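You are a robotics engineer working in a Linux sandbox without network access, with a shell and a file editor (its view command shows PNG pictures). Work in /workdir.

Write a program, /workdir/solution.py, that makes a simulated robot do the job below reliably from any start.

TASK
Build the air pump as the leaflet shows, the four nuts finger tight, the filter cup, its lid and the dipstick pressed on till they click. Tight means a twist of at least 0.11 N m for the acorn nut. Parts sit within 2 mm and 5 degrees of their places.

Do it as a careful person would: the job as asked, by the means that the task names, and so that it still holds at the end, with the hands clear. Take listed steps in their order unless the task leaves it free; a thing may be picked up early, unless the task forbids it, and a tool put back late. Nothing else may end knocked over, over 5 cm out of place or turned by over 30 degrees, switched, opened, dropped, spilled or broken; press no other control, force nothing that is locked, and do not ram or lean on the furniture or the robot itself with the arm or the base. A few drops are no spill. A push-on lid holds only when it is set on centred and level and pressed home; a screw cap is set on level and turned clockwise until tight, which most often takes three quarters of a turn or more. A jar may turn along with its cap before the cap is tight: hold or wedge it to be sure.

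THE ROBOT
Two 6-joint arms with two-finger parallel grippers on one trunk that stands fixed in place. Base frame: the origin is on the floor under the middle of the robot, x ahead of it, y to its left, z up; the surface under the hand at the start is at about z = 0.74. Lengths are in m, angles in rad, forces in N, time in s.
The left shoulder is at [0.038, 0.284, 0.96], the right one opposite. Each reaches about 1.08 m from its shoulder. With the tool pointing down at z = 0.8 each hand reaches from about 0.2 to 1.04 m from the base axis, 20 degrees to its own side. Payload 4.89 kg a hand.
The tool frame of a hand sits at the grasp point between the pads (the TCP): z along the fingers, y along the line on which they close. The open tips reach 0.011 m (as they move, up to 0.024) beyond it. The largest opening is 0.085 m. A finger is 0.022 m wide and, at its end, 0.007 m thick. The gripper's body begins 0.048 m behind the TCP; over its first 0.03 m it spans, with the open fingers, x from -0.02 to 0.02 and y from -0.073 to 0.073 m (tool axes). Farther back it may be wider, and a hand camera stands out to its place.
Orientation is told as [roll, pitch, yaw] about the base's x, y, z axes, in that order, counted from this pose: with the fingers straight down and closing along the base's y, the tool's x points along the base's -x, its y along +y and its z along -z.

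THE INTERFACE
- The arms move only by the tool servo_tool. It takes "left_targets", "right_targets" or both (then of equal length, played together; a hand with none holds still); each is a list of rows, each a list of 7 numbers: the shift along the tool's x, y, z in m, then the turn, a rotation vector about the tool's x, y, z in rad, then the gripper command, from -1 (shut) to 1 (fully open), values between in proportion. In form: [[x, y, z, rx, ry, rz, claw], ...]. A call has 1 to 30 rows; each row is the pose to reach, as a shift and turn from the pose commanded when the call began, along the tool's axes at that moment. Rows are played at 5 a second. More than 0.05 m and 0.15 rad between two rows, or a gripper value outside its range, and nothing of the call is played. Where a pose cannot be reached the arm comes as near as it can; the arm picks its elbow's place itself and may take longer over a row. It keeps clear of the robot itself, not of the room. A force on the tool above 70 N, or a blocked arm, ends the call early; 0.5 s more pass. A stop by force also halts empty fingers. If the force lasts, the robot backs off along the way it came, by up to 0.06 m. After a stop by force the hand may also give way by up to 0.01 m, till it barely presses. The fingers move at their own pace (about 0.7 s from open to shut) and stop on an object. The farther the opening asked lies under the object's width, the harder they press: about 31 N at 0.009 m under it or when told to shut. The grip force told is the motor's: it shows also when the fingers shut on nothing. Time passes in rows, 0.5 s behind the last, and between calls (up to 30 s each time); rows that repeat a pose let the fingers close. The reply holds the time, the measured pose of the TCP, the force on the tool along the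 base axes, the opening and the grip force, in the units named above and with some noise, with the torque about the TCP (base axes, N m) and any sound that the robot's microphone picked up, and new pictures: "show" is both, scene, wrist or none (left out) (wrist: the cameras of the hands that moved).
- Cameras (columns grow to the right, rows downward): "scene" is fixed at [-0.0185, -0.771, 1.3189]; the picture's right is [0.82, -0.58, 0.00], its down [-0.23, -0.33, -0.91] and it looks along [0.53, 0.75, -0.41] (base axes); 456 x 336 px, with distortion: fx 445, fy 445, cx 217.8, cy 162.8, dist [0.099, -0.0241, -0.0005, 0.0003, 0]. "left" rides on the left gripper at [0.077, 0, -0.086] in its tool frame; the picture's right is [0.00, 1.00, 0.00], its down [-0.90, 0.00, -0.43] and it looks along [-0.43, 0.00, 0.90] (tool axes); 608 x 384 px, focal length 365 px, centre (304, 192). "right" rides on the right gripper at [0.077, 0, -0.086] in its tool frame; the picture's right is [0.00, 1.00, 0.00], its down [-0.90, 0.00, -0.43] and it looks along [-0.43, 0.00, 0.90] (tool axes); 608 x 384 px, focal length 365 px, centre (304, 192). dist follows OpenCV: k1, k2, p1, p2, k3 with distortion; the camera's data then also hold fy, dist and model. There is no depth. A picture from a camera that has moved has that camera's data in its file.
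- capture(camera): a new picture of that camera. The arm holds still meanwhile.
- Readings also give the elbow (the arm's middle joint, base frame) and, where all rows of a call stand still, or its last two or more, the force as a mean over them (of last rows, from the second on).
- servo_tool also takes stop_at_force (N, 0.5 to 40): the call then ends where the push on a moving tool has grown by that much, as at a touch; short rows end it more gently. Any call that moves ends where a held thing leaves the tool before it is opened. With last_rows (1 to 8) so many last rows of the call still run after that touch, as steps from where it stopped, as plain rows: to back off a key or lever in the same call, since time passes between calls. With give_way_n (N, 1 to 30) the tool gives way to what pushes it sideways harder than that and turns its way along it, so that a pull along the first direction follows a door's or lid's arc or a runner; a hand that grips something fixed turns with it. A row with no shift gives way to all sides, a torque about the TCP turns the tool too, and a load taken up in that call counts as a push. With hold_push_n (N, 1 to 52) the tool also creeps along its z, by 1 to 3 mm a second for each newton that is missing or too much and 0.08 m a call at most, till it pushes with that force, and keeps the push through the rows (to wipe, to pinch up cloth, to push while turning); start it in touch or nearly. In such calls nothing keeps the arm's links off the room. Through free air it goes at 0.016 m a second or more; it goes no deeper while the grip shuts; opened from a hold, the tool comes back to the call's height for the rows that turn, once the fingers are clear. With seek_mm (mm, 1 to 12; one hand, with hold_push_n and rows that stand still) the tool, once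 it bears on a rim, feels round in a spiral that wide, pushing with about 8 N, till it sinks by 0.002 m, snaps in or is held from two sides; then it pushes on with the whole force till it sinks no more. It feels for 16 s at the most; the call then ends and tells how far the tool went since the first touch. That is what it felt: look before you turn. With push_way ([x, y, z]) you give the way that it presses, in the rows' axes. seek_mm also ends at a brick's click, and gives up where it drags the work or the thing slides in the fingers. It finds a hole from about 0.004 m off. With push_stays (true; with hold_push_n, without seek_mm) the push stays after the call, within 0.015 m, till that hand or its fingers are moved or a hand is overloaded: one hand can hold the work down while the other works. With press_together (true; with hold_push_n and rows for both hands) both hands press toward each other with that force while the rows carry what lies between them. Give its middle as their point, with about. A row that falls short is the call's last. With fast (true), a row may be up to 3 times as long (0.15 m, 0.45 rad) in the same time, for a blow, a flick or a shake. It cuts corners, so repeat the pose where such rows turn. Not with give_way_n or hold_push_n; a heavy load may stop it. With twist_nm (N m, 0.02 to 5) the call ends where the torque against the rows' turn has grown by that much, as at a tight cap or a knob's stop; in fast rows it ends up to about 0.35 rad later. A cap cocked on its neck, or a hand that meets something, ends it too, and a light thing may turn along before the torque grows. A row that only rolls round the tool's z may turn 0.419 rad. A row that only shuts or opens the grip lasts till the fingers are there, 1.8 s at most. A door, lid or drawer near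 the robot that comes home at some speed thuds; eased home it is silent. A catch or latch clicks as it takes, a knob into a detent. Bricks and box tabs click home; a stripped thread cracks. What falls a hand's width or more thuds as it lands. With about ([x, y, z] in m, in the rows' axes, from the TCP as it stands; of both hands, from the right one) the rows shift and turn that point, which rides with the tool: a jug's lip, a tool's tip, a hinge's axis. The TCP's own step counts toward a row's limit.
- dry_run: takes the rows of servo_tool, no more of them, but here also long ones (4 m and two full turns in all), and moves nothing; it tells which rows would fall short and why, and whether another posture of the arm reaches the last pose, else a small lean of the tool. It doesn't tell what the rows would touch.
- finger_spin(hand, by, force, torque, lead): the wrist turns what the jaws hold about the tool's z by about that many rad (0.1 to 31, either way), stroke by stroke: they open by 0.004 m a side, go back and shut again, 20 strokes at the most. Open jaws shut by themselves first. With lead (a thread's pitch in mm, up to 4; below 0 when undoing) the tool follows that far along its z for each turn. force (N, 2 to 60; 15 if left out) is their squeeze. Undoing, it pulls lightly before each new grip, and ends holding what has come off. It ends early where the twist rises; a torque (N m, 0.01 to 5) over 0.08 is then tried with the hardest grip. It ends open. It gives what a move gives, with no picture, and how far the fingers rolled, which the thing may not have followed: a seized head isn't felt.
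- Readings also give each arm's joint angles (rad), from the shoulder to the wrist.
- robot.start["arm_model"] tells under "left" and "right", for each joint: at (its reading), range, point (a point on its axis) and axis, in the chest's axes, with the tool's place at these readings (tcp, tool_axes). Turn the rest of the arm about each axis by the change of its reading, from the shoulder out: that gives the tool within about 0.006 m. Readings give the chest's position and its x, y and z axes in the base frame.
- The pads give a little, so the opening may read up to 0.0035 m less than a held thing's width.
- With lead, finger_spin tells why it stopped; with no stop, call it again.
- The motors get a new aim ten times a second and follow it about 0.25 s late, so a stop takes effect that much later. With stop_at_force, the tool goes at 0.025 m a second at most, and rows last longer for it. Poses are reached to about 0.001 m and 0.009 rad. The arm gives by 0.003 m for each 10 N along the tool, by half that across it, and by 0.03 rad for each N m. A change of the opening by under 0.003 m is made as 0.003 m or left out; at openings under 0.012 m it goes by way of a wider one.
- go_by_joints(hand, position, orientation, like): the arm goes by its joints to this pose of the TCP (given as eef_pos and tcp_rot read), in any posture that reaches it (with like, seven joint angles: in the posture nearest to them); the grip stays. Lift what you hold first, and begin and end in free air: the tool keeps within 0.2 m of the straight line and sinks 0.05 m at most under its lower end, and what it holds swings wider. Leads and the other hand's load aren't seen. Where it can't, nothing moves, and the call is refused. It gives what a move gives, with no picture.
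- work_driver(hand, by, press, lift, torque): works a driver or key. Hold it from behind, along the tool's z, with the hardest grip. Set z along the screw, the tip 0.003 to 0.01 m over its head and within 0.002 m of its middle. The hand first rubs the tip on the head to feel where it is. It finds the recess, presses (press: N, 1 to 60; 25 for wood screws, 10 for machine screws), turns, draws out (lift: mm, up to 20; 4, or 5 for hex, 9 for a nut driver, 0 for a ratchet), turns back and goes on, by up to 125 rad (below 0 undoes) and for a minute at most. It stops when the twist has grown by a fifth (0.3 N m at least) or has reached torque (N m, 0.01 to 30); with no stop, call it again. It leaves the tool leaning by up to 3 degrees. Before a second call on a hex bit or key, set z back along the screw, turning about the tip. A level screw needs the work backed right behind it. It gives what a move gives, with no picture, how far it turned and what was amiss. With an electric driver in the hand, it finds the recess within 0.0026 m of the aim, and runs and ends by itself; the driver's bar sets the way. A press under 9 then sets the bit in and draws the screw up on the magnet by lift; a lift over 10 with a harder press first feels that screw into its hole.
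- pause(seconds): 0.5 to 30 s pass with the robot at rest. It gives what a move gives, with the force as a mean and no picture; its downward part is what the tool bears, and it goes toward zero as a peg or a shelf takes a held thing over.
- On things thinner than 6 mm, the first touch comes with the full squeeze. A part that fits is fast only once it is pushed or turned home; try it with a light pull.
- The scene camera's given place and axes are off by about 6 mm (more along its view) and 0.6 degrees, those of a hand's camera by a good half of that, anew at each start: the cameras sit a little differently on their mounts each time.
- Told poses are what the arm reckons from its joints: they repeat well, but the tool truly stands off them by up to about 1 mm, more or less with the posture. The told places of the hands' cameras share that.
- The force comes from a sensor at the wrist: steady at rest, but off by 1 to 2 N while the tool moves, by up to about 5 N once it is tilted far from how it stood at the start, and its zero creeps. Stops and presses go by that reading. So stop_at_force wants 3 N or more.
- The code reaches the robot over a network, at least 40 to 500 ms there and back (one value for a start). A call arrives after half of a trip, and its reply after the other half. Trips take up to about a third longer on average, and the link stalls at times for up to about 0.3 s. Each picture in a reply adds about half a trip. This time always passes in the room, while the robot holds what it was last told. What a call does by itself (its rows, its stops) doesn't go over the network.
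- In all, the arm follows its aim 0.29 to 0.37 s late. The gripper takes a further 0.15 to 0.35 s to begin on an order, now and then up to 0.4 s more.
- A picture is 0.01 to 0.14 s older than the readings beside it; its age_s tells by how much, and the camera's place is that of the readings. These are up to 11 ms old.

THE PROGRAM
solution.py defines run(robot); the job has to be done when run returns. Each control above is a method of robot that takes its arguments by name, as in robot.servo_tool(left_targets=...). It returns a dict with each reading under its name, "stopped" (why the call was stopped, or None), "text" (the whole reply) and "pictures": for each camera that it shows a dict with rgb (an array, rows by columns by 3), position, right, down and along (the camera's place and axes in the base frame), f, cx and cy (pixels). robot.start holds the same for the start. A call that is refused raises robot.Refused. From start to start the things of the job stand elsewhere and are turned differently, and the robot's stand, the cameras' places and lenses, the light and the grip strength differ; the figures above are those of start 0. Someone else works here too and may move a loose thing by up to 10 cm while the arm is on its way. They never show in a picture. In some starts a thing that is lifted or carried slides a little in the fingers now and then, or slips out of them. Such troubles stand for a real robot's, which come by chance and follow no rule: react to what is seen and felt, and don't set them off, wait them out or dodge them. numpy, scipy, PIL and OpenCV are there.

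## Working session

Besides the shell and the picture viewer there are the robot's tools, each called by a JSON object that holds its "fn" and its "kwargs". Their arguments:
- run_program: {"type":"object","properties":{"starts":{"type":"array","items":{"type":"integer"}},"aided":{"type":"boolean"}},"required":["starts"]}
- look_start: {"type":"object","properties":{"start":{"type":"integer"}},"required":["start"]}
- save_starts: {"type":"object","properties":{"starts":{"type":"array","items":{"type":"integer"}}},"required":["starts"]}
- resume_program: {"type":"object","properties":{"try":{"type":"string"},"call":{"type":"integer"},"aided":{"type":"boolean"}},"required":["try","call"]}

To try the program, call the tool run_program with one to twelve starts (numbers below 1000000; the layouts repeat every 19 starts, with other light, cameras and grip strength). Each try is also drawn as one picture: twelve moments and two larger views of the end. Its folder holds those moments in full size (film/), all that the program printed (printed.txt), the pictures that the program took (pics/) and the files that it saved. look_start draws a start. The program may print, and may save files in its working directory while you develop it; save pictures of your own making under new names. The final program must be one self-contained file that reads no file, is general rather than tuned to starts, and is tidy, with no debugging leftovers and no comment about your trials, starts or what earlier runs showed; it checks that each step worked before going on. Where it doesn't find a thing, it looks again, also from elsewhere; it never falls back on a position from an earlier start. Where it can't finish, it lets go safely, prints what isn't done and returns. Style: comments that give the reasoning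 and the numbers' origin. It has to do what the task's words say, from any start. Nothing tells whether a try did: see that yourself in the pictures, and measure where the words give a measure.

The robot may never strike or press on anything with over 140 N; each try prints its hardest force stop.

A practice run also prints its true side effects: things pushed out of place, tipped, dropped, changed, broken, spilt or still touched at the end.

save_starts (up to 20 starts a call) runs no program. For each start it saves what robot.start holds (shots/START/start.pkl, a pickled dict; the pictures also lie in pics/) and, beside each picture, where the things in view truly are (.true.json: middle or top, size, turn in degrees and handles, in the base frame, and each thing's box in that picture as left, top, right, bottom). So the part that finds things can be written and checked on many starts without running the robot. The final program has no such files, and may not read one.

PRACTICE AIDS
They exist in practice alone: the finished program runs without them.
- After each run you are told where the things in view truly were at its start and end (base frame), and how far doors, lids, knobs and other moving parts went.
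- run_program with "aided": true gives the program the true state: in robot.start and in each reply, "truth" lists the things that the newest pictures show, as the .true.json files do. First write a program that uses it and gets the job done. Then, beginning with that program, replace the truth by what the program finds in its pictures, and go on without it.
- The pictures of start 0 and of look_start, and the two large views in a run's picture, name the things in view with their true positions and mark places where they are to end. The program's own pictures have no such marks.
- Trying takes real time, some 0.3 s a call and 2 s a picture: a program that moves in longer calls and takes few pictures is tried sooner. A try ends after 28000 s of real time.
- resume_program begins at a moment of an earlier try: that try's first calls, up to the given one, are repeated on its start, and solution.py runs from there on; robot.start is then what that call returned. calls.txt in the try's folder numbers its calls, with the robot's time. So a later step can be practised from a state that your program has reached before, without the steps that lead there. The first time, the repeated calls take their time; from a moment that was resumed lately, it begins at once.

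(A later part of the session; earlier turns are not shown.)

```bash
cd /workdir; cat src/a_geometry.py src/b_arm.py
```

```text
"""Builds the air pump of the leaflet with two arms and their hand cameras.

The program measures the pump and its own camera mounts, surveys the bench, and then takes the
leaflet's steps in order. Each part is found, looked at closely, gripped, looked at again in the
fingers, set in by feel and checked in a last picture. Lengths are in m, angles in rad, forces in N.
Sizes of parts, bench fittings and gripper were measured in calibrated hand-camera pictures.
"""
import dataclasses
import functools
import itertools
import math

import cv2
import numpy as np
from scipy.spatial import ConvexHull
from scipy.spatial.transform import Rotation

MM = 0.001
DEG = np.pi / 180
UP = np.array([0.0, 0.0, 1.0])
DOWNWARD = np.diag([-1.0, 1.0, -1.0])      # the tool's axes at roll = pitch = yaw = 0


class Failed(Exception):
    """A step cannot be done; the message tells why."""


class Mishap(Exception):
    """A move met something or the part left the fingers; the step may be tried again."""


# ---------------------------------------------------------------------------------------------
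# Geometry. A pose is a 4 x 4 matrix.
# ---------------------------------------------------------------------------------------------
def pose(position=(0, 0, 0), axes=None):
    result = np.eye(4)
    result[:3, 3] = position
    if axes is not None:
        result[:3, :3] = axes
    return result


def turn(x=0.0, y=0.0, z=0.0):
    """The rotation matrix of a rotation vector."""
    return cv2.Rodrigues(np.array([x, y, z], float))[0]


UPRIGHT, ON_SIDE, UPSIDE_DOWN = np.eye(3), turn(x=-np.pi / 2), turn(x=np.pi)


def rotation_vector(axes):
    return Rotation.from_matrix(axes).as_rotvec()


def inverse(frame):
    return pose(-frame[:3, :3].T @ frame[:3, 3], frame[:3, :3].T)


def apply(frame, points):
    return np.asarray(points, float) @ frame[:3, :3].T + frame[:3, 3]


def shifted(frame, shift):
    return pose(frame[:3, 3] + shift, frame[:3, :3])


def backed(frame, distance):
    """A tool pose drawn back along its fingers."""
    return shifted(frame, -distance * frame[:3, 2])


def unit(vector):
    return vector / (np.linalg.norm(vector, axis=-1, keepdims=True) + 1e-12)


def heading(angle):
    return np.array([math.cos(angle), math.sin(angle), 0.0])


def bearing(vector):
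    return math.atan2(vector[1], vector[0])


def wrap(angle, period=2 * np.pi):
    return (angle + period / 2) % period - period / 2


def angle_between(a, b):
    return np.arccos(np.clip(unit(a) @ unit(b), -1, 1))


def tool_axes(side, lean=0.0):
    """Fingers down, the camera toward the bearing `side`, the hand leaning that way by `lean`."""
    return turn(z=side + np.pi) @ turn(y=-lean) @ DOWNWARD


class Solids:
    """Boxes with rounded upright edges (a full rounding makes a cylinder) to keep clear of.

    With `slack` they count as that much smaller all round.
    """

    def __init__(self, items, slack=0.0):
        self.slack = slack
        self.into = np.array([inverse(frame) for frame, _, _ in items])
        self.middle = np.array([frame[:3, 3] for frame, _, _ in items])
        self.half = np.array([half for _, half, _ in items], float)
        self.rounding = np.array([rounding for _, _, rounding in items], float)

    def distances(self, points, which=slice(None)):
        """Signed distances, solids by points."""
        into, half, rounding = self.into[which], self.half[which], self.rounding[which, None]
        local = np.abs(points @ into[:, :3, :3].transpose(0, 2, 1) + into[:, None, :3, 3])
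        x, y, z = (local - half[:, None]).transpose(2, 0, 1)
        x, y = x + rounding, y + rounding
        side = np.hypot(np.maximum(x, 0), np.maximum(y, 0)) + np.minimum(np.maximum(x, y), 0) - rounding
        return np.hypot(np.maximum(side, 0), np.maximum(z, 0)) + np.minimum(np.maximum(side, z), 0) + self.slack

    def clearance(self, balls):
        """The least gap to a set of balls (x, y, z, radius), or to each of a stack of sets; 3 cm at most."""
        flat = balls.reshape(-1, 4)
        low, high = flat[:, :3].min(0), flat[:, :3].max(0)
        extent = math.dist(low, high) / 2 + flat[:, 3].max()
        near = np.flatnonzero(self.distances((low + high)[None] / 2)[:, 0] < extent + 0.03)
        gaps = (self.distances(flat[:, :3], near) - flat[:, 3]).min(0, initial=0.03)
        return gaps.reshape(balls.shape[:-1]).min(-1)

    def tops(self, spot, reach):
        """The heights of the level tops that come within `reach` of a spot, seen from above."""
        heights = self.middle[:, 2] + self.half[:, 2]
        near = np.diag(self.distances(np.c_[np.tile(spot[:2], (len(heights), 1)), heights])) < reach
        return heights[near & (self.into[:, 2, 2] > 0.999)]

    def hide(self, eye, points):
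        """Which of the points lie behind a solid; the last 6 mm before a point are not tested."""
        points = np.atleast_2d(points)
        ends = points + 6 * MM * unit(eye - points)
        samples = ends[:, None] + (eye - ends)[:, None] * np.linspace(0, 1, 40)[:, None] ** 1.5
        return (self.distances(samples.reshape(-1, 3)).min(0).reshape(len(points), -1) < 0).any(1)


def block(frame, x, y, z, rounding=0.0):
    """A solid given by its ranges in mm along the axes of `frame`."""
    low, high = np.array([x, y, z], float).T * MM
    return frame @ pose((low + high) / 2), (high - low) / 2, rounding * MM


def post(frame, x, y, radius, z):
    return block(frame, (x - radius, x + radius), (y - radius, y + radius), z, radius)


def box_balls(x, y, z, spacing, radius):
    """Balls over the surface of a box that is given by its ranges; everything in mm."""
    ticks = [np.linspace(low, high, int(np.ceil((high - low) / spacing)) + 1) for low, high in (x, y, z)]
    grid = np.stack(np.meshgrid(*ticks, indexing="ij"), -1)
    shell = np.ones(grid.shape[:3], bool)
    shell[1:-1, 1:-1, 1:-1] = False
    return np.c_[grid[shell], np.full(shell.sum(), radius)] * MM


def rod_balls(start, end, radius, count):
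    start, end = np.append(start, radius), np.append(end, radius)
    return start + (end - start) * (np.arange(count) / (count - 1))[:, None]


def moved_balls(frames, balls):
    """Balls carried to a pose, or to each of a stack of poses."""
    moved = np.empty(frames.shape[:-2] + balls.shape)
    moved[..., :3] = balls[:, :3] @ frames[..., :3, :3].swapaxes(-1, -2) + frames[..., None, :3, 3]
    moved[..., 3] = balls[:, 3]
    return moved
# ---------------------------------------------------------------------------------------------
# The arms
# ---------------------------------------------------------------------------------------------
OPEN = 0.085
# Link lengths of robot.start["arm_model"]: upper arm, forearm, the wrist's side offset, the link
# between the wrist joints, and from the last of them to the TCP.
UPPER_ARM, FOREARM, WRIST_OFFSET, WRIST_LINK, TOOL_LENGTH = 0.425, 0.392, 0.134, 0.1, 0.242
GIVE = 0.0003       # m a newton by which the arm yields along the tool; half of that across it
# The joint ranges, less a margin that also keeps the elbow and the wrist from lying straight.
# Swung inward by more than 1 rad, an arm would come near the other one's shoulder.
JOINT_RANGES = [(-2.0, 1.02), (-1.3, 1.9), (0.2, 2.82), (-1.1, 4.7), (0.3, 2.8), (-3.02, 3.02)]
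# The hand camera's nominal place in the tool frame; its columns are right, down and along.
CAMERA_MOUNT = pose((0.0768, 0, -0.0866), turn(y=-25.45 * DEG) @ turn(z=90 * DEG))


def tip_reach(gap):
    """How far the finger tips stand beyond the TCP: each swings on a link 57.5 mm long."""
    return np.sqrt(0.0575 ** 2 - (gap / 2 - 0.0057) ** 2) - 0.033


@functools.lru_cache(maxsize=64)
def gripper_balls(gap):
    """The hand in the tool frame, in groups. The radii are the safety margins."""
    g, tip = gap / MM / 2, tip_reach(gap) / MM
    finger = np.vstack([box_balls((-11, 11), (g, g + 7.5), (tip - 38, tip), 7.6, 0.3),
                        box_balls((-8, 8), (g + 14, g + 14), (tip - 38, tip - 7), 8, 1)])
    links = np.vstack([box_balls((-19, 19), (g, g + 22), (tip - 42, tip - 42), 13, 3),
                       box_balls((-19, 19), (g + 33, g + 33), (tip - 52, tip - 52), 10, 4),
                       box_balls((-19, 19), (47 + 0.6 * g,) * 2, (-60, -60), 10, 5),
                       box_balls((-19, 19), (60 + 0.25 * g,) * 2, (-95, -75), 10, 5)])
    mirror = np.array([1, -1, 1, 1])
    body = np.vstack([box_balls((-20, 20), (-40, 40), (-85, -63), 14, 6),
                      box_balls((-54, -35), (-18, 18), (-119, -84), 12, 7),     # the box opposite the camera
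                      box_balls((66, 98), (-22, 22), (-114, -84), 12, 7),       # the camera
                      rod_balls((0.04, 0, -0.125), (0.07, 0, -0.11), 0.02, 3),  # its bracket
                      rod_balls((0, 0, -0.12), (0, 0, -0.26), 0.047, 7)])
    return [np.vstack([finger, finger * mirror]), np.vstack([links, links * mirror]), body]


class Arm:
    """One arm: its kinematics, its commanded pose and its moves."""

    def __init__(self, robot, name):
        self.robot, self.name = robot, name
        self.side = 1 if name == "left" else -1
        # The left arm is the right one's mirror image, so one set of formulas serves both.
        self.mirror = np.diag([1.0, -self.side, 1.0, 1.0])
        shoulder = np.add(robot.start["chest position"], robot.start["arm_model"][name]["point"][0])
        self.shoulder = apply(self.mirror, shoulder)
        self.reply = robot.start
        self.offset = np.zeros(3)      # added to its readings, so that both arms agree on the pump's place
        self.mount = CAMERA_MOUNT
        self.aim = self.measured
        self.opening = self.gap
        self.sureness = 0              # free moves since the commanded pose was last unknown
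        self.load = None               # balls round the held part, in the tool frame
        self.unloaded = np.zeros(3)
        self.bound_for = self.aim      # the goal of its last travel
        self.shunned = []              # goals that led to a mishap
        self.clicks = 0                # how many were heard in its moves

    def reading(self, what):
        return self.reply[f"{self.name}_{what}"]

    @property
    def measured(self):
        axes = Rotation.from_euler("xyz", self.reading("tcp_rot")).as_matrix() @ DOWNWARD
        return pose(self.offset + self.reading("eef_pos"), axes)

    @property
    def gap(self):
        return self.reading("finger_gap")

    @property
    def hand(self):
        """Groups of balls round the hand and what it holds."""
        return gripper_balls(self.opening) + ([] if self.load is None else [self.load])

    def joints(self, tool, margin=0.0):
        """The six joint angles for a tool pose, elbow up, or None where it is out of reach."""
        tool = self.mirror @ tool @ self.mirror
        wrist = tool[:3, 3] - TOOL_LENGTH * tool[:3, 2] - self.shoulder
        radius = math.hypot(wrist[0], wrist[1])
        if radius < WRIST_OFFSET + 0.08:
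            return None
        pan = bearing(wrist) - math.asin(WRIST_OFFSET / radius)
        out, across = (np.array([heading(pan), heading(pan + np.pi / 2)]) @ tool[:3, :3]).tolist()
        pitch = math.atan2(-out[2], -tool[2, 2])
        link = [math.cos(pitch) * out[axis] - math.sin(pitch) * tool[2, axis] for axis in (0, 1)]
        far = math.sqrt(radius ** 2 - WRIST_OFFSET ** 2) - WRIST_LINK * math.cos(pitch)
        high = wrist[2] + WRIST_LINK * math.sin(pitch)
        bend = (far ** 2 + high ** 2 - UPPER_ARM ** 2 - FOREARM ** 2) / (2 * UPPER_ARM * FOREARM)
        if abs(bend) >= 1:
            return None
        elbow = math.acos(bend)
        lift = math.atan2(far, high) - math.atan2(FOREARM * math.sin(elbow), UPPER_ARM + FOREARM * bend)
        angles = (pan, lift, elbow, lift + elbow - pitch, math.acos(max(-1, min(1, across[2]))),
                  math.atan2(link[1], -link[0]))
        inside = all(low + margin < angle < high - margin for angle, (low, high) in zip(angles, JOINT_RANGES))
        return np.array(angles) if inside else None

    def forward(self, angles):
        """The tool pose at these joint angles, and balls round the forearm and the wrist."""
        pan, lift, elbow, tilt, swing, roll = angles
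        out, across = heading(pan), heading(pan + np.pi / 2)

        def limb(angle):
            return math.sin(angle) * out + math.cos(angle) * UP

        pitch = lift + elbow - tilt
        link = limb(pitch + np.pi / 2)
        z = math.cos(swing) * across - math.sin(swing) * limb(pitch)
        third = -math.cos(swing) * limb(pitch) - math.sin(swing) * across
        x, y = -math.cos(roll) * link - math.sin(roll) * third, math.sin(roll) * link - math.cos(roll) * third
        bend = self.shoulder + UPPER_ARM * limb(lift)
        end = bend + FOREARM * limb(lift + elbow)
        first = end + WRIST_OFFSET * across
        second = first + WRIST_LINK * link
        tool = pose(second + TOOL_LENGTH * z, np.array([x, y, z]).T)
        balls = np.vstack([rod_balls(bend, end, 0.06, 8), rod_balls(end - 0.02 * across, first, 0.06, 5),
                           rod_balls(first - 0.02 * link, second, 0.055, 4)])
        return self.mirror @ tool @ self.mirror, moved_balls(self.mirror, balls)

    def clearance(self, tool, hand, solids):
        """The least gap of the hand (groups of balls) and the arm to the solids; -1 if out of reach."""
        angles = self.joints(tool)
        if angles is None:
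            return -1.0
        links = self.forward(angles)[1]
        # The hand must not fold back onto its own forearm either.
        body = apply(tool, [(0, 0, 0), (0, 0, -0.08), (0.08, 0, -0.1)])
        least = 1.0 if np.linalg.norm(body[:, None] - links[:10, :3], axis=2).min() > 0.12 else -1.0
        for balls in [moved_balls(tool, group) for group in hand] + [links]:
            least = min(least, solids.clearance(balls))
            if least < -0.01:
                break
        return least

    def strain(self, tool, start=None):
        """How awkward a pose is: 0 with a level wrist and a well bent elbow.

        It is more where things went wrong before, and after a long roll from the joint angles `start`.
        """
        angles = self.joints(tool, 0.08)     # the margin leaves room for small moves from there
        if angles is None:
            return np.inf
        pan, lift, elbow, tilt, swing, roll = angles.tolist()
        tried = sum(math.dist(tool[:3, 3], other[:3, 3]) < 0.08 and np.linalg.norm(tool - other) < 0.6
                    for other in self.shunned)
        if tried > 2:
            return np.inf
        return ((lift + elbow - tilt) ** 2 + 0.5 * (swing - np.pi / 2) ** 2 + 0.03 * roll ** 2
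                + 2 * max(0.0, 0.8 - elbow, pan - 0.7) + max(0.0, elbow - 2.4) + 4 * tried
                + (0 if start is None else 0.25 * abs(roll - start[5])))

    def escape(self, end, height, hand, solids):
        """The corners of a free way up to a height: upright, along the fingers, with a step aside or slanting off."""
        def free(a, b):
            return all(self.clearance(tool, hand, solids) > least for tool in line(a, b, 0.018)[1:])

        rise = height - end[2, 3]
        if rise < MM:
            return [end]
        least = min(0.003, self.clearance(end, hand, solids) - 0.002)
        ways = [UP, -end[:3, 2] / max(0.4, -end[2, 2])]
        sides = [heading(side) for side in np.arange(8) * np.pi / 4]
        for first in [min(rise, 0.03) * way for way in ways] + [0.005 * UP + 0.035 * side for side in sides]:
            bend = shifted(end, first)
            for second in ways + [UP + 0.4 * side for side in sides] if free(end, bend) else ():
                top = shifted(bend, max(0, rise - first[2]) * second)
                if self.clearance(top, hand, solids) > 0.01 and free(bend, top):
                    return [end, bend, top]
        return None

    def path(self, start, goal, solids):
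        """Legs of free poses from the start to the goal: direct if that is clear, else up, across and down."""
        def room(tool):
            return self.clearance(tool, hand, solids)

        def across(a, b):
            """A way by the joints. It keeps 12 mm off, but near its ends it may be as tight as they are."""
            first, last = self.joints(a), self.joints(b)
            count = int(max(np.abs(last - first) / (0.03, 0.04, 0.05, 0.08, 0.08, 0.12))) + 2
            poses = [self.forward(angles)[0] for angles in np.linspace(first, last, count)]
            ends = [(end[:3, 3], room(end) - 0.002) for end in (a, b)]
            free = all(room(tool) > min(0.012, *(gap + 0.1 * math.dist(tool[:3, 3], end) for end, gap in ends))
                       for tool in poses[count // 2:] + poses[:count // 2])
            return poses if free else None

        if self.joints(start) is None or self.joints(goal) is None:
            return None
        hand, (low, high) = self.hand, sorted((start[2, 3], goal[2, 3]))
        heights = [low + rise for rise in (0, 0.04, 0.08, 0.13) if low + rise < high - 0.01]
        heights += [high + rise for rise in (0, 0.015, 0.03, 0.05, 0.08, 0.13, 0.18, 0.24, 0.3, 0.36) if high + rise < low + 0.4]
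        for height in heights or [high]:
            up = self.escape(start, height, hand, solids)
            down = up and self.escape(goal, height, hand, solids)
            over = down and across(up[-1], down[-1])
            if over:
                return [up, over, down[::-1]]
        return None

    def travel(self, goal, solids):
        """Goes to a pose through free air."""
        self.bound_for = goal
        legs = self.path(self.aim, goal, solids)
        if legs is None:
            # Between two awkward postures the way leads by an easy one, high over the bench.
            easy = pose((0.55, 0.25 * self.side, 1.1), DOWNWARD)
            halves = self.path(self.aim, easy, solids), self.path(easy, goal, solids)
            if None in halves:
                self.shunned += [goal] * 2
                raise Mishap(f"the {self.name} hand has no free way")
            legs = halves[0] + halves[1]
        self.move(*rows_of(legs))

    def play(self, poses, **options):
        """Plays up to 30 poses as one call and keeps track of the commanded pose."""
        back = inverse(self.aim)
        claw = float(np.clip(2 * self.opening / OPEN - 1, -1, 1))
        rows = [[*map(float, (back @ tool)[:3, 3]), *map(float, rotation_vector((back @ tool)[:3, :3])), claw]
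                for tool in poses]
        self.note(self.robot.servo_tool(**{self.name + "_targets": rows}, **options))
        if not self.reply["stopped"]:
            self.aim = poses[-1]
            return False
        # After a stop the commanded pose lies on the rows' line, as far along as the tool got.
        passed = [tool for a, b in zip([self.aim] + poses, poses) for tool in line(a, b, 0.2 * MM, 0.002)]
        here = self.measured
        self.aim = min(passed, key=lambda tool: np.linalg.norm(tool[:3, 3] - here[:3, 3])
                       + 0.01 * np.linalg.norm(tool[:3, :3] - here[:3, :3]))
        return True

    def note(self, reply):
        self.reply = reply
        self.clicks += any(sound in str(reply.get("heard")) for sound in ("snap", "click"))

    def move(self, *poses, step=0.04):
        """Straight moves that are to meet nothing."""
        rows = [tool for a, b in zip((self.aim,) + poses, poses) for tool in line(a, b, step)[1:]]
        # Twenty rows turn by less than half a turn, past which a rotation vector would flip.
        for first in range(0, len(rows), 20):
            if self.play(rows[first:first + 20]):
                self.sureness = 0
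                raise Mishap(f"the {self.name} hand was stopped: {self.reply['stopped']}")
        arrived = len(line(self.aim, self.measured, 0.01, 0.06)) == 2
        self.anchor()
        if not arrived:
            raise Mishap(f"the {self.name} hand fell short")

    def anchor(self):
        """Ties the commanded pose to the readings; for free air only, where the arm is not bent.

        The arm comes to rest on a grid of about 1 mm and 9 mrad, so one reading is a poor guess of
        the commanded pose. The readings are averaged, the more the longer nothing has upset it.
        """
        error = inverse(self.aim) @ self.measured
        if np.linalg.norm(error[:3, 3]) > 2.5 * MM or np.linalg.norm(rotation_vector(error[:3, :3])) > 0.02:
            self.sureness = 0
        self.sureness += 1
        self.aim = self.aim @ pose(error[:3, 3] * max(0.25, 1 / self.sureness),
                                   turn(*rotation_vector(error[:3, :3]) * max(0.1, 1 / self.sureness)))

    def settle(self, goal, within=0.5 * MM):
        """Goes to a pose close by, and tries up to three times for the nearest point of the grid."""
        self.move(goal)
        for _ in range(3):
            error = goal[:3, 3] - self.measured[:3, 3]
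            if np.hypot(*error[:2]) < within and abs(error[2]) < 2 * within:
                break
            self.play([shifted(self.aim, 0.8 * error)])

    def feel(self, shift, force, step=4 * MM):
        """Moves in a straight line till the push has grown by `force`; tells whether it did."""
        rows = line(self.aim, shifted(self.aim, shift), step)[1:]
        return any(self.play(rows[first:first + 30], stop_at_force=force) for first in range(0, len(rows), 30))

    def grip(self, opening):
        self.opening = float(np.clip(opening, 0, OPEN))
        self.play([self.aim])

    def force(self):
        """The force on the tool at rest."""
        self.play([self.aim] * 2)
        return np.array(self.reading("mean force"))

    def tare(self):
        """Notes what the sensor reads in free air, as that changes with the load and the hand's tilt."""
        self.unloaded = self.force()

    def ease(self):
        """Takes back a push, so that the hand does not spring when it lets go."""
        for _ in range(4):
            push = self.force() - self.unloaded
            if np.linalg.norm(push) < 2.5:
                break
            along = self.aim[:3, 2]
            self.play([shifted(self.aim, 0.5 * GIVE * (push + (push @ along) * along))])
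        # The arm is no longer bent, so it stands where it is told to.
        self.aim, self.sureness = pose(self.measured[:3, 3], self.aim[:3, :3]), 0

    def press(self, force, **options):
        """Pushes straight down with a force; the push stays till it is eased."""
        aim = self.aim
        self.play([aim] * 6, hold_push_n=force, push_way=[float(part) for part in -aim[2, :3]], **options)
        self.aim = aim

    def picture(self):
        """A view from the hand's camera, once the arm has come to rest."""
        self.play([self.aim] * 2, show="wrist")
        return HandView(self.reply["pictures"][self.name], self.measured[:3, 3], self.gap, self.mount)

    def rebase(self, shift):
        self.offset = self.offset + shift
        self.aim = shifted(self.aim, shift)


def line(a, b, step, swing=0.14):
    """Poses from a to b, both included, no more than `step` and `swing` apart."""
    shift, rotation = b[:3, 3] - a[:3, 3], rotation_vector(a[:3, :3].T @ b[:3, :3])
    count = max(1, int(np.ceil(max(np.linalg.norm(shift) / step, np.linalg.norm(rotation) / swing))))
    return [pose(a[:3, 3] + share * shift, a[:3, :3] @ turn(*share * rotation))
            for share in np.linspace(0, 1, count + 1)]


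def rows_of(legs):
    """The poses to play for a path, as few as the rows' limits allow."""
    corners = []
    for leg in legs:
        corners.append(leg[0])      # the lagging arm would cut the corner, so it is given a row's time here
        for before, tool in zip(leg, leg[1:]):
            if len(line(corners[-1], tool, 0.04)) > 2 and before is not corners[-1]:
                corners.append(before)
        corners += leg[1:][-1:]
    return [tool for a, b in zip(corners, corners[1:]) for tool in line(a, b, 0.04)[1:]]
```

```bash
cd /workdir; cat src/c_vision.py
```

```text
# ---------------------------------------------------------------------------------------------
# Seeing. Things are measured by fitting the edges of their shapes to the edges in pictures.
# ---------------------------------------------------------------------------------------------
def ring(diameter, z, x=0.0, y=0.0, corners=24):
    """A level circle, or a regular polygon; in mm like all outlines."""
    angles = np.arange(corners) * 2 * np.pi / corners
    return np.c_[x + diameter / 2 * np.cos(angles), y + diameter / 2 * np.sin(angles), np.full(corners, z)]


def slab(width, length, rounding, z, x=0.0, y=0.0):
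    """A level rectangle with rounded corners."""
    points = []
    for quarter, (right, ahead) in enumerate([(1, 1), (-1, 1), (-1, -1), (1, -1)]):
        for angle in (quarter + np.linspace(0, 1, 4)) * np.pi / 2:
            points.append((x + right * (width / 2 - rounding) + rounding * np.cos(angle),
                           y + ahead * (length / 2 - rounding) + rounding * np.sin(angle), z))
    return np.array(points)


def prism(outline, top):
    return np.vstack([outline, np.c_[outline[:, :2], np.full(len(outline), top)]])


def lathe(*steps, x=0.0, y=0.0):
    """A round body from pairs of diameter and height."""
    return np.vstack([ring(diameter, z, x, y) for diameter, z in steps])


class Shape:
    """Convex bodies, whose outlines show, and rims drawn on them.

    `holes` are rims that have another colour inside; `screens` are bodies that only hide.
    """

    def __init__(self, bodies, rims=(), holes=(), screens=()):
        self.bodies = [np.array(body, float) * MM for body in bodies]
        self.holes = [np.array(hole, float) * MM for hole in holes]
        self.rims = [np.array(rim, float) * MM for rim in rims] + self.holes
        self.planes = [np.unique(ConvexHull(body).equations.round(6), axis=0)
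                       for body in self.bodies + [np.array(body, float) * MM for body in screens]]
        self.corners = np.vstack(self.bodies + self.rims)

    def hides(self, eye, points, margin=0.25 * MM):
        """Which points lie behind or in a body that is shrunk by `margin`; all in the shape's frame."""
        hidden = np.zeros(len(points), bool)
        for planes in self.planes:
            start = points @ planes[:, :3].T + planes[:, 3] + margin
            rate = planes[:, :3] @ eye + planes[:, 3] + margin - start
            crossing = -start / np.where(np.abs(rate) < 1e-9, 1e-9, rate)
            enter = np.where(rate < -1e-9, crossing, 0).max(1, initial=0)
            leave = np.where(rate > -1e-9, crossing, 1).min(1, initial=1)
            hidden |= enter < leave
        return hidden

    def edges(self, view, frame, spacing=2.0):
        """Points on the edges that face the camera, `spacing` pixels apart, and their directions."""
        loops = list(self.rims)
        for body in self.bodies:
            pixels = view.pixels(apply(frame, body)).astype(np.float32)
            loops.append(body[cv2.convexHull(pixels, returnPoints=False)[:, 0]])
        points, directions = [], []
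        for loop in loops:
            loop = np.vstack([loop, loop[:1]])
            run = np.r_[0, np.cumsum(np.linalg.norm(np.diff(view.pixels(apply(frame, loop)), axis=0), axis=1))]
            count = int(np.clip(run[-1] / spacing, 6, 300))
            place = np.interp((np.arange(count) + 0.5) / count * run[-1], run, np.arange(len(loop)))
            side = np.minimum(place.astype(int), len(loop) - 2)
            directions.append(loop[side + 1] - loop[side])
            points.append(loop[side] + (place - side)[:, None] * directions[-1])
        points, directions = np.vstack(points), unit(np.vstack(directions))
        shown = ~self.hides(apply(inverse(frame), view.eye), points)
        return apply(frame, points[shown]), directions[shown] @ frame[:3, :3].T


def sample(image, pixels):
    """The image's values at fractional pixels, an array of any shape that ends in (column, row)."""
    grid = pixels.astype(np.float32).reshape(len(pixels), -1, 2)
    values = cv2.remap(image, grid, None, cv2.INTER_LINEAR, borderMode=cv2.BORDER_CONSTANT)
    return values.reshape(pixels.shape[:-1] + image.shape[2:])


# Ranges of hue (degrees, -60 to 300), saturation and brightness, with the bench top as grey 1.
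PAINTS = {
    "green": ((130, 175), (0.2, 1), (0.3, 9)),
    "red": ((-12, 7), (0.4, 1), (0.15, 9)),
    "orange": ((6, 18), (0.5, 1), (0.4, 9)),
    "copper": ((15, 36), (0.45, 1), (0.3, 9)),          # the board's wood has its hue, but is paler
    "wood": ((14, 32), (0.25, 0.52), (0.3, 9)),
    "brass": ((30, 65), (0.32, 1), (0.15, 9)),          # also the yellow of element and dipstick
    "blue": ((195, 240), (0.33, 1), (0.2, 9)),
    "pump blue": ((203, 230), (0.25, 0.7), (0.2, 1.2)),
    "black": ((-60, 300), (0, 0.35), (0, 0.6)),
    "dark grey": ((-60, 300), (0, 0.25), (0.2, 0.62)),
    "glint": ((-60, 300), (0, 0.5), (1.5, 9)),          # a shiny face that mirrors the lamp
    "metal": ((-60, 300), (0, 0.27), (0.52, 9)),
    "steel": ((-60, 300), (0, 0.3), (0.1, 9)),          # polished, so as dark as what it mirrors
}


class View:
    """A picture with its camera's pose. `rgb` is balanced so that the bench top is a grey of 128."""

    def __init__(self, rgb, camera, focal, centre, free):
        self.rgb, self.camera, self.focal, self.centre, self.free = rgb, camera, focal, centre, free
        self.slope = [cv2.Scharr(rgb, cv2.CV_32F, dx, 1 - dx, scale=1 / 32) for dx in (1, 0)]
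        # Most of a picture is plain, so the median slope is the grain; an edge has to stand out of it.
        slopes = np.linalg.norm(self.slope[0][::3, ::3], axis=2)[free[::3, ::3] > 0]
        self.faint = 2.0 + 2 * float(np.median(np.append(slopes, 1)))
        self.masks = {}

    @property
    def eye(self):
        return self.camera[:3, 3]

    def paint(self, name):
        """1 where the picture has this colour, else 0."""
        if name not in self.masks:
            hsv = cv2.cvtColor(self.rgb / 128, cv2.COLOR_RGB2HSV)
            hsv[..., 0] = (hsv[..., 0] + 60) % 360 - 60
            low, high = np.transpose(PAINTS[name])
            self.masks[name] = ((hsv >= low) & (hsv <= high)).all(2) * self.free
        return self.masks[name]

    def outline(self, shape, frame, corner=(0, 0), size=None):
        """The shape drawn into a window of the picture: 1 in its holes, 2 on the rest of it."""
        drawing = np.zeros(self.free.shape if size is None else size[::-1], np.uint8)
        for value, loops in ((2, shape.bodies), (1, shape.holes)):
            for loop in loops:
                sixteenths = np.clip((self.pixels(apply(frame, loop)) - corner) * 16, -5e4, 5e4).astype(np.int32)
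                cv2.fillConvexPoly(drawing, cv2.convexHull(sixteenths), value, shift=4)
        return drawing

    def window(self, shape, frame, paint):
        """The shape's drawing with 8 pixels round it, and the free, painted and glinting pixels there."""
        pixels = np.clip(self.pixels(apply(frame, shape.corners)), -200, 800)
        corner = np.floor(pixels.min(0)).astype(int) - 8
        size = tuple(map(int, np.ceil(pixels.max(0)) + 8 - corner))
        return self.outline(shape, frame, corner, size), *(
            cv2.warpAffine(mask, np.c_[np.eye(2), -corner], size)
            for mask in (self.free, self.paint(paint), self.paint("glint")))

    def colouring(self, shape, frame, paint):
        """The paint's share inside a shape and in a margin round it."""
        drawing, free, painted, glint = self.window(shape, frame, paint)
        inside = cv2.erode(drawing, np.ones((3, 3))) == 2
        near, wide = (cv2.dilate(drawing, np.ones((width, width))) > 0 for width in (5, 13))
        # Glints may be of any colour, so they count little against the paint.
        counted = (free - 0.8 * glint * (1 - painted))[inside].sum()
        return painted[inside].sum() / max(counted, 1), painted[wide & ~near].sum() / max((wide & ~near).sum(), 1)

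    def centred(self, shape, frame, paint):
        """The pose shifted level, so that the shape lies on the middle of its patch of paint."""
        for _ in range(2):
            drawing, free, painted, glint = self.window(shape, frame, paint)
            patch = np.argwhere((painted > 0) & (cv2.dilate(drawing, np.ones((7, 7))) > 0) | (glint * drawing > 0))
            drawn = np.argwhere(drawing * free == 2)
            if len(patch) and len(drawn):
                pixel = self.pixels(frame[:3, 3]) + (patch.mean(0) - drawn.mean(0))[::-1]
                frame = pose(self.on_level(pixel, frame[2, 3]), frame[:3, :3])
        return frame

    def pixels(self, points):
        local = (np.asarray(points) - self.eye) @ self.camera[:3, :3]
        return self.centre + self.focal * local[..., :2] / np.maximum(local[..., 2:], 0.005)

    def on_level(self, pixels, height):
        """Where the rays through these pixels meet a level plane."""
        flat = (np.asarray(pixels, float) - self.centre) / self.focal
        rays = np.concatenate([flat, np.ones(flat.shape[:-1] + (1,))], -1) @ self.camera[:3, :3].T
        return self.eye + rays * (height - self.eye[2]) / np.minimum(rays[..., 2:], -0.05)

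    def match(self, shape, frame, spread):
        """Pairs the shape's edges with the picture's, searching about twice `spread` pixels each way.

        Gives the points; how many pixels each moves across its edge per m; how many pixels off
        the picture's edge lies; and how distinct that edge is, from 0 to 1.
        """
        points, directions = shape.edges(self, frame)
        pixels = self.pixels(points)
        shown = sample(self.free, pixels) > 0.5 if len(points) else np.zeros(0, bool)
        points, directions, pixels = points[shown], directions[shown], pixels[shown]
        if not len(points):
            return points, points, np.zeros(0), np.zeros(0)
        along = unit(self.pixels(points + 0.1 * MM * directions) - pixels)
        normal = along[:, ::-1] * (1, -1)
        reach = int(2 * spread + 2)
        offsets = np.arange(-reach, reach + 1)
        grid = pixels[:, None] + offsets[:, None] * normal[:, None]
        dx, dy = (sample(slope, grid) for slope in self.slope)
        power = ((dx * normal[:, 0, None, None] + dy * normal[:, 1, None, None]) ** 2).sum(2)
        # An edge that runs another way than the shape's counts for less.
        strength = np.sqrt(power) * power / ((dx ** 2 + dy ** 2).sum(2) + 1e-6)
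        before, here, after = strength[:, :-2], strength[:, 1:-1], strength[:, 2:]
        peak = offsets[1:-1] + np.clip(0.5 * (after - before) / np.maximum(2 * here - before - after, 1e-6), -0.5, 0.5)
        distinct = np.where((here >= before) & (here >= after), here ** 2 / (here ** 2 + self.faint ** 2), 0)
        distinct *= sample(self.free, grid)[:, 1:-1]
        best = np.argmax(distinct * here ** 0.3 * np.exp(-0.5 * (peak / spread) ** 2), 1)
        index = np.arange(len(points)), best
        depth = (points - self.eye) @ self.camera[:3, 2]
        local = np.c_[normal * self.focal, -((pixels - self.centre) * normal).sum(1)] / depth[:, None]
        return points, local @ self.camera[:3, :3].T, peak[index], distinct[index]

    def support(self, shape, frame):
        """The share of the shape's edges that the picture shows within a pixel."""
        _, _, off, distinct = self.match(shape, frame, 1.0)
        return float((distinct * np.exp(-0.5 * off ** 2)).sum() / max(len(off), 1))

    def scan(self, shape, frame):
        """How well the shape's edges agree with the picture's when its origin is put at each pixel.

        The outline is only slid, not drawn anew, so this serves for shifts that are small, or level
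        in a view from straight above.
        """
        points, directions = shape.edges(self, frame, 1.5)
        pixels = self.pixels(points)
        along = unit(self.pixels(points + 0.1 * MM * directions) - pixels) @ (1, 1j)
        spots = np.rint(pixels - self.pixels(frame[:3, 3])).astype(int)
        low, high = np.minimum(spots.min(0), 0), np.maximum(spots.max(0), 0)
        stencil = np.zeros((high - low + 1)[::-1], complex)
        np.add.at(stencil, tuple((spots - low).T[::-1]), -along ** 2 / len(spots))
        return sum(cv2.filter2D(field, -1, part.astype(np.float32), anchor=tuple(map(int, -low)),
                                borderType=cv2.BORDER_CONSTANT)
                   for field, part in zip(self.grain, (stencil.real, stencil.imag)))

    def grain(self):
        """The edges' directions as cosine and sine of twice their angle, so that the sign drops out."""
        dx, dy = self.slope
        scale = self.free / ((dx ** 2 + dy ** 2).sum(2) + 2 * self.faint ** 2)
        return [cv2.GaussianBlur(part * scale, (0, 0), 0.8) for part in ((dx ** 2 - dy ** 2).sum(2), 2 * (dx * dy).sum(2))]

    def slide(self, shape, frame, reach):
        """The pose shifted across the picture, by up to `reach` pixels, to where its edges agree best."""
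        scores = self.scan(shape, frame)
        shifts = np.dstack(np.indices(scores.shape)[::-1]) - self.pixels(frame[:3, 3])
        near = np.linalg.norm(shifts, axis=2) <= reach
        if not near.any():
            return frame
        depth = (frame[:3, 3] - self.eye) @ self.camera[:3, 2]
        return shifted(frame, self.camera[:3, :2] @ shifts[near][scores[near].argmax()] * depth / self.focal)


class HandView(View):
    """A hand camera's picture, with the tool pose and the opening at which it was taken."""

    def __init__(self, picture, position, gap, mount):
        # The camera's axes are told more steadily than the tool's angles, so they give the turn.
        left, _, right = np.linalg.svd(np.c_[picture["right"], picture["down"], picture["along"]])
        self.tool, self.gap = pose(position, left @ right @ CAMERA_MOUNT[:3, :3].T), gap
        rgb = cv2.GaussianBlur(picture["rgb"].astype(np.float32), (0, 0), 0.7)
        logs = np.log(rgb[::4, ::4].reshape(-1, 3) + 4)
        grey = (np.ptp(logs, axis=1) < 0.3) & (logs.mean(1) > np.log(60))
        if grey.any():
            rgb *= 128 / np.exp(np.median(logs[grey], 0))
        free = np.pad(np.ones(np.subtract(rgb.shape[:2], 6), np.float32), 3)
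        centre = np.array([picture["cx"], picture["cy"]]) - 0.5          # pixels count from their middles
        super().__init__(rgb, self.tool @ mount, picture["f"], centre, free)

    def mask_fingers(self):
        drawing = self.outline(finger_shape(self.gap, whole=True), self.tool)
        self.free = self.free * (cv2.dilate(drawing, np.ones((5, 5))) == 0)
        self.masks.clear()
        return self


def finger_shape(gap, whole=False):
    """The two pads in the tool frame; `whole` adds what carries them."""
    def box(x, y, z):
        return np.array(list(itertools.product(x, y, z)), float)

    tip = [(side * (7.6 + 3 * np.cos(angle)), -3.6 + 3 * np.sin(angle))
           for side in (1, -1) for angle in np.linspace(0, np.pi / 2, 4)]
    bodies = [np.array([(x, y, z) for x, z in tip + [(10.6, -37.2), (-10.6, -37.2)] for y in (0.15, 7.25)])]
    if whole:
        bodies += [box((-11, 11), (0, 7.5), (-38, 0)), box((-8, 8), (7, 14), (-45, -7)),
                   np.vstack([box((-14, 14), (3, 22), (-60, -35)), box((-14, 14), (3, 45), (-60, -48))])]
    side_face = box((10.6,), (2.1, 7.25), (-37.2, -3.6))[[0, 1, 3, 2]]
    place = np.array([0, gap / 2, tip_reach(gap)]) / MM
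    return Shape(*([(loop + place) * (1, side, 1) for loop in loops for side in (1, -1)]
                   for loops in (bodies, [side_face])))


FAR = 100.0         # from this high there is no perspective to speak of


def overhead(views, low, high, height, pitch):
    """The views pieced together as one from far above, true for what lies at this height."""
    x, y = np.meshgrid(np.arange(low[0], high[0], pitch), np.arange(high[1], low[1], -pitch))
    points = np.dstack([x, y, np.full(x.shape, height)])
    rgb, source, nearest = np.zeros(points.shape, np.float32), np.zeros(x.shape, np.uint8), np.full(x.shape, 9.0)
    for number, view in enumerate(views, 1):
        pixels = view.pixels(points)
        # Each spot is taken from the view that sees it most nearly from above.
        slant = np.linalg.norm(points - view.eye, axis=2) / (view.eye[2] - height)
        take = (sample(view.free, pixels) > 0.99) & (slant < nearest)
        rgb[take], source[take], nearest[take] = sample(view.rgb, pixels)[take], number, slant[take]
    seams = cv2.morphologyEx(source, cv2.MORPH_GRADIENT, np.ones((3, 3))) > 0
    return View(rgb, pose((low[0], high[1], height + FAR), UPSIDE_DOWN), FAR / pitch, np.zeros(2),
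                ((source > 0) & ~seams).astype(np.float32))


def peaks(scores, least, apart, most):
    """The pixels of a score map's highest local maxima."""
    rows, columns = np.nonzero((scores > least) & (scores >= cv2.dilate(scores, np.ones((apart, apart)))))
    found = []
    for index in np.argsort(-scores[rows, columns]):
        pixel = np.array([columns[index], rows[index]])
        if all(np.abs(pixel - other).max() > apart / 2 for other in found):
            found.append(pixel)
            if len(found) == most:
                break
    return found


def twist_rows(points, slopes, pivot):
    """How the edges move in the picture per shift and per turn about `pivot`."""
    return np.c_[slopes, np.cross(points - pivot, slopes)]


def weigh(off, distinct, spread):
    """Edges that lie far off are likely other edges, and count for little."""
    return distinct / (1 + (off / (0.7 * spread)) ** 2) ** 2


def fit(shape, frame, views, play, spreads=(3, 2, 1.5, 1, 1), axes=UPRIGHT):
    """Moves a pose till the shape's edges lie on the pictures' edges.

    `play` tells by how much it may be off, along and about the three `axes`; 0 holds it.
    """
    freedom, moved = np.kron(np.eye(2), axes) * play, np.zeros(6)
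    for spread in spreads:
        normal, pull = np.eye(6), -moved
        for view in views:
            points, slopes, off, distinct = view.match(shape, frame, spread)
            rows = twist_rows(points, slopes, frame[:3, 3]) @ freedom
            weighted = rows.T * weigh(off, distinct, spread)
            normal, pull = normal + weighted @ rows, pull + weighted @ off
        step = np.linalg.solve(normal, pull)
        moved += step
        step = freedom @ step
        frame = pose(frame[:3, 3] + step[:3], turn(*step[3:]) @ frame[:3, :3])
    return frame


def rough_mount(views):
    """The camera's place on the hand to about 1 mm, from where the open fingers show."""
    # The fingers stay where they are from view to view, while the edges behind them fade in the mean.
    first = views[0]
    view = View(np.mean([each.rgb for each in views], 0), np.eye(4), first.focal, first.centre, first.free)
    fingers, tries = finger_shape(first.gap), []
    for depth in np.arange(-18, 19, 2) * MM:
        tool = view.slide(fingers, view.slide(fingers, pose((0, 0, depth)) @ inverse(CAMERA_MOUNT), 60), 15)
        tries.append(fit(fingers, tool, [view], (0.003, 0.003, 0.003, 0, 0, 0.005), (4, 3, 2, 1.5, 1)))
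    return inverse(max(tries, key=lambda tool: view.support(fingers, tool)))


def calibrate(shape, frame, views):
    """Fits an upright thing's pose and the camera's mount together, to the thing and the fingers."""
    play = np.array([0.01, 0.01, 0.01, 0, 0, 0.05, 0.004, 0.004, 0.004, 0.008, 0.008, 0.008])
    moved, fingers, mount = np.zeros(12), finger_shape(views[0].gap), rough_mount(views)
    for number, spread in enumerate((1.5, 1.5, 2, 1.5, 1, 1, 1)):
        normal, pull = np.eye(12), -moved
        for view in views:
            view.camera = view.tool @ mount
            for seen, at, loose in ((shape, frame, 1), (fingers, view.tool, 0)):
                # At first the outline may lie nearer to wrong edges than to its own, so these are
                # picked where it suits each view alone.
                suited = at
                if number < 2 and loose:
                    suited = fit(seen, view.slide(seen, at, 25), [view], (0.005,) * 3 + (0.01,) * 3)
                points, slopes, off, distinct = view.match(seen, suited, spread)
                drawn = apply(at @ inverse(suited), points)
                camera_rows = -twist_rows(drawn, slopes, view.eye) @ np.kron(np.eye(2), view.camera[:3, :3])
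                rows = np.c_[loose * twist_rows(drawn, slopes, frame[:3, 3]), camera_rows] * play
                weighted = rows.T * weigh(off, distinct, spread)
                normal, pull = normal + weighted @ rows, pull + weighted @ (off + ((points - drawn) * slopes).sum(1))
        step = np.linalg.solve(normal, pull)
        moved += step
        step *= play
        frame = pose(frame[:3, 3] + step[:3], turn(*step[3:6]) @ frame[:3, :3])
        mount = mount @ pose(step[6:9], turn(*step[9:]))
    for view in views:
        view.camera = view.tool @ mount
    return frame, mount
```

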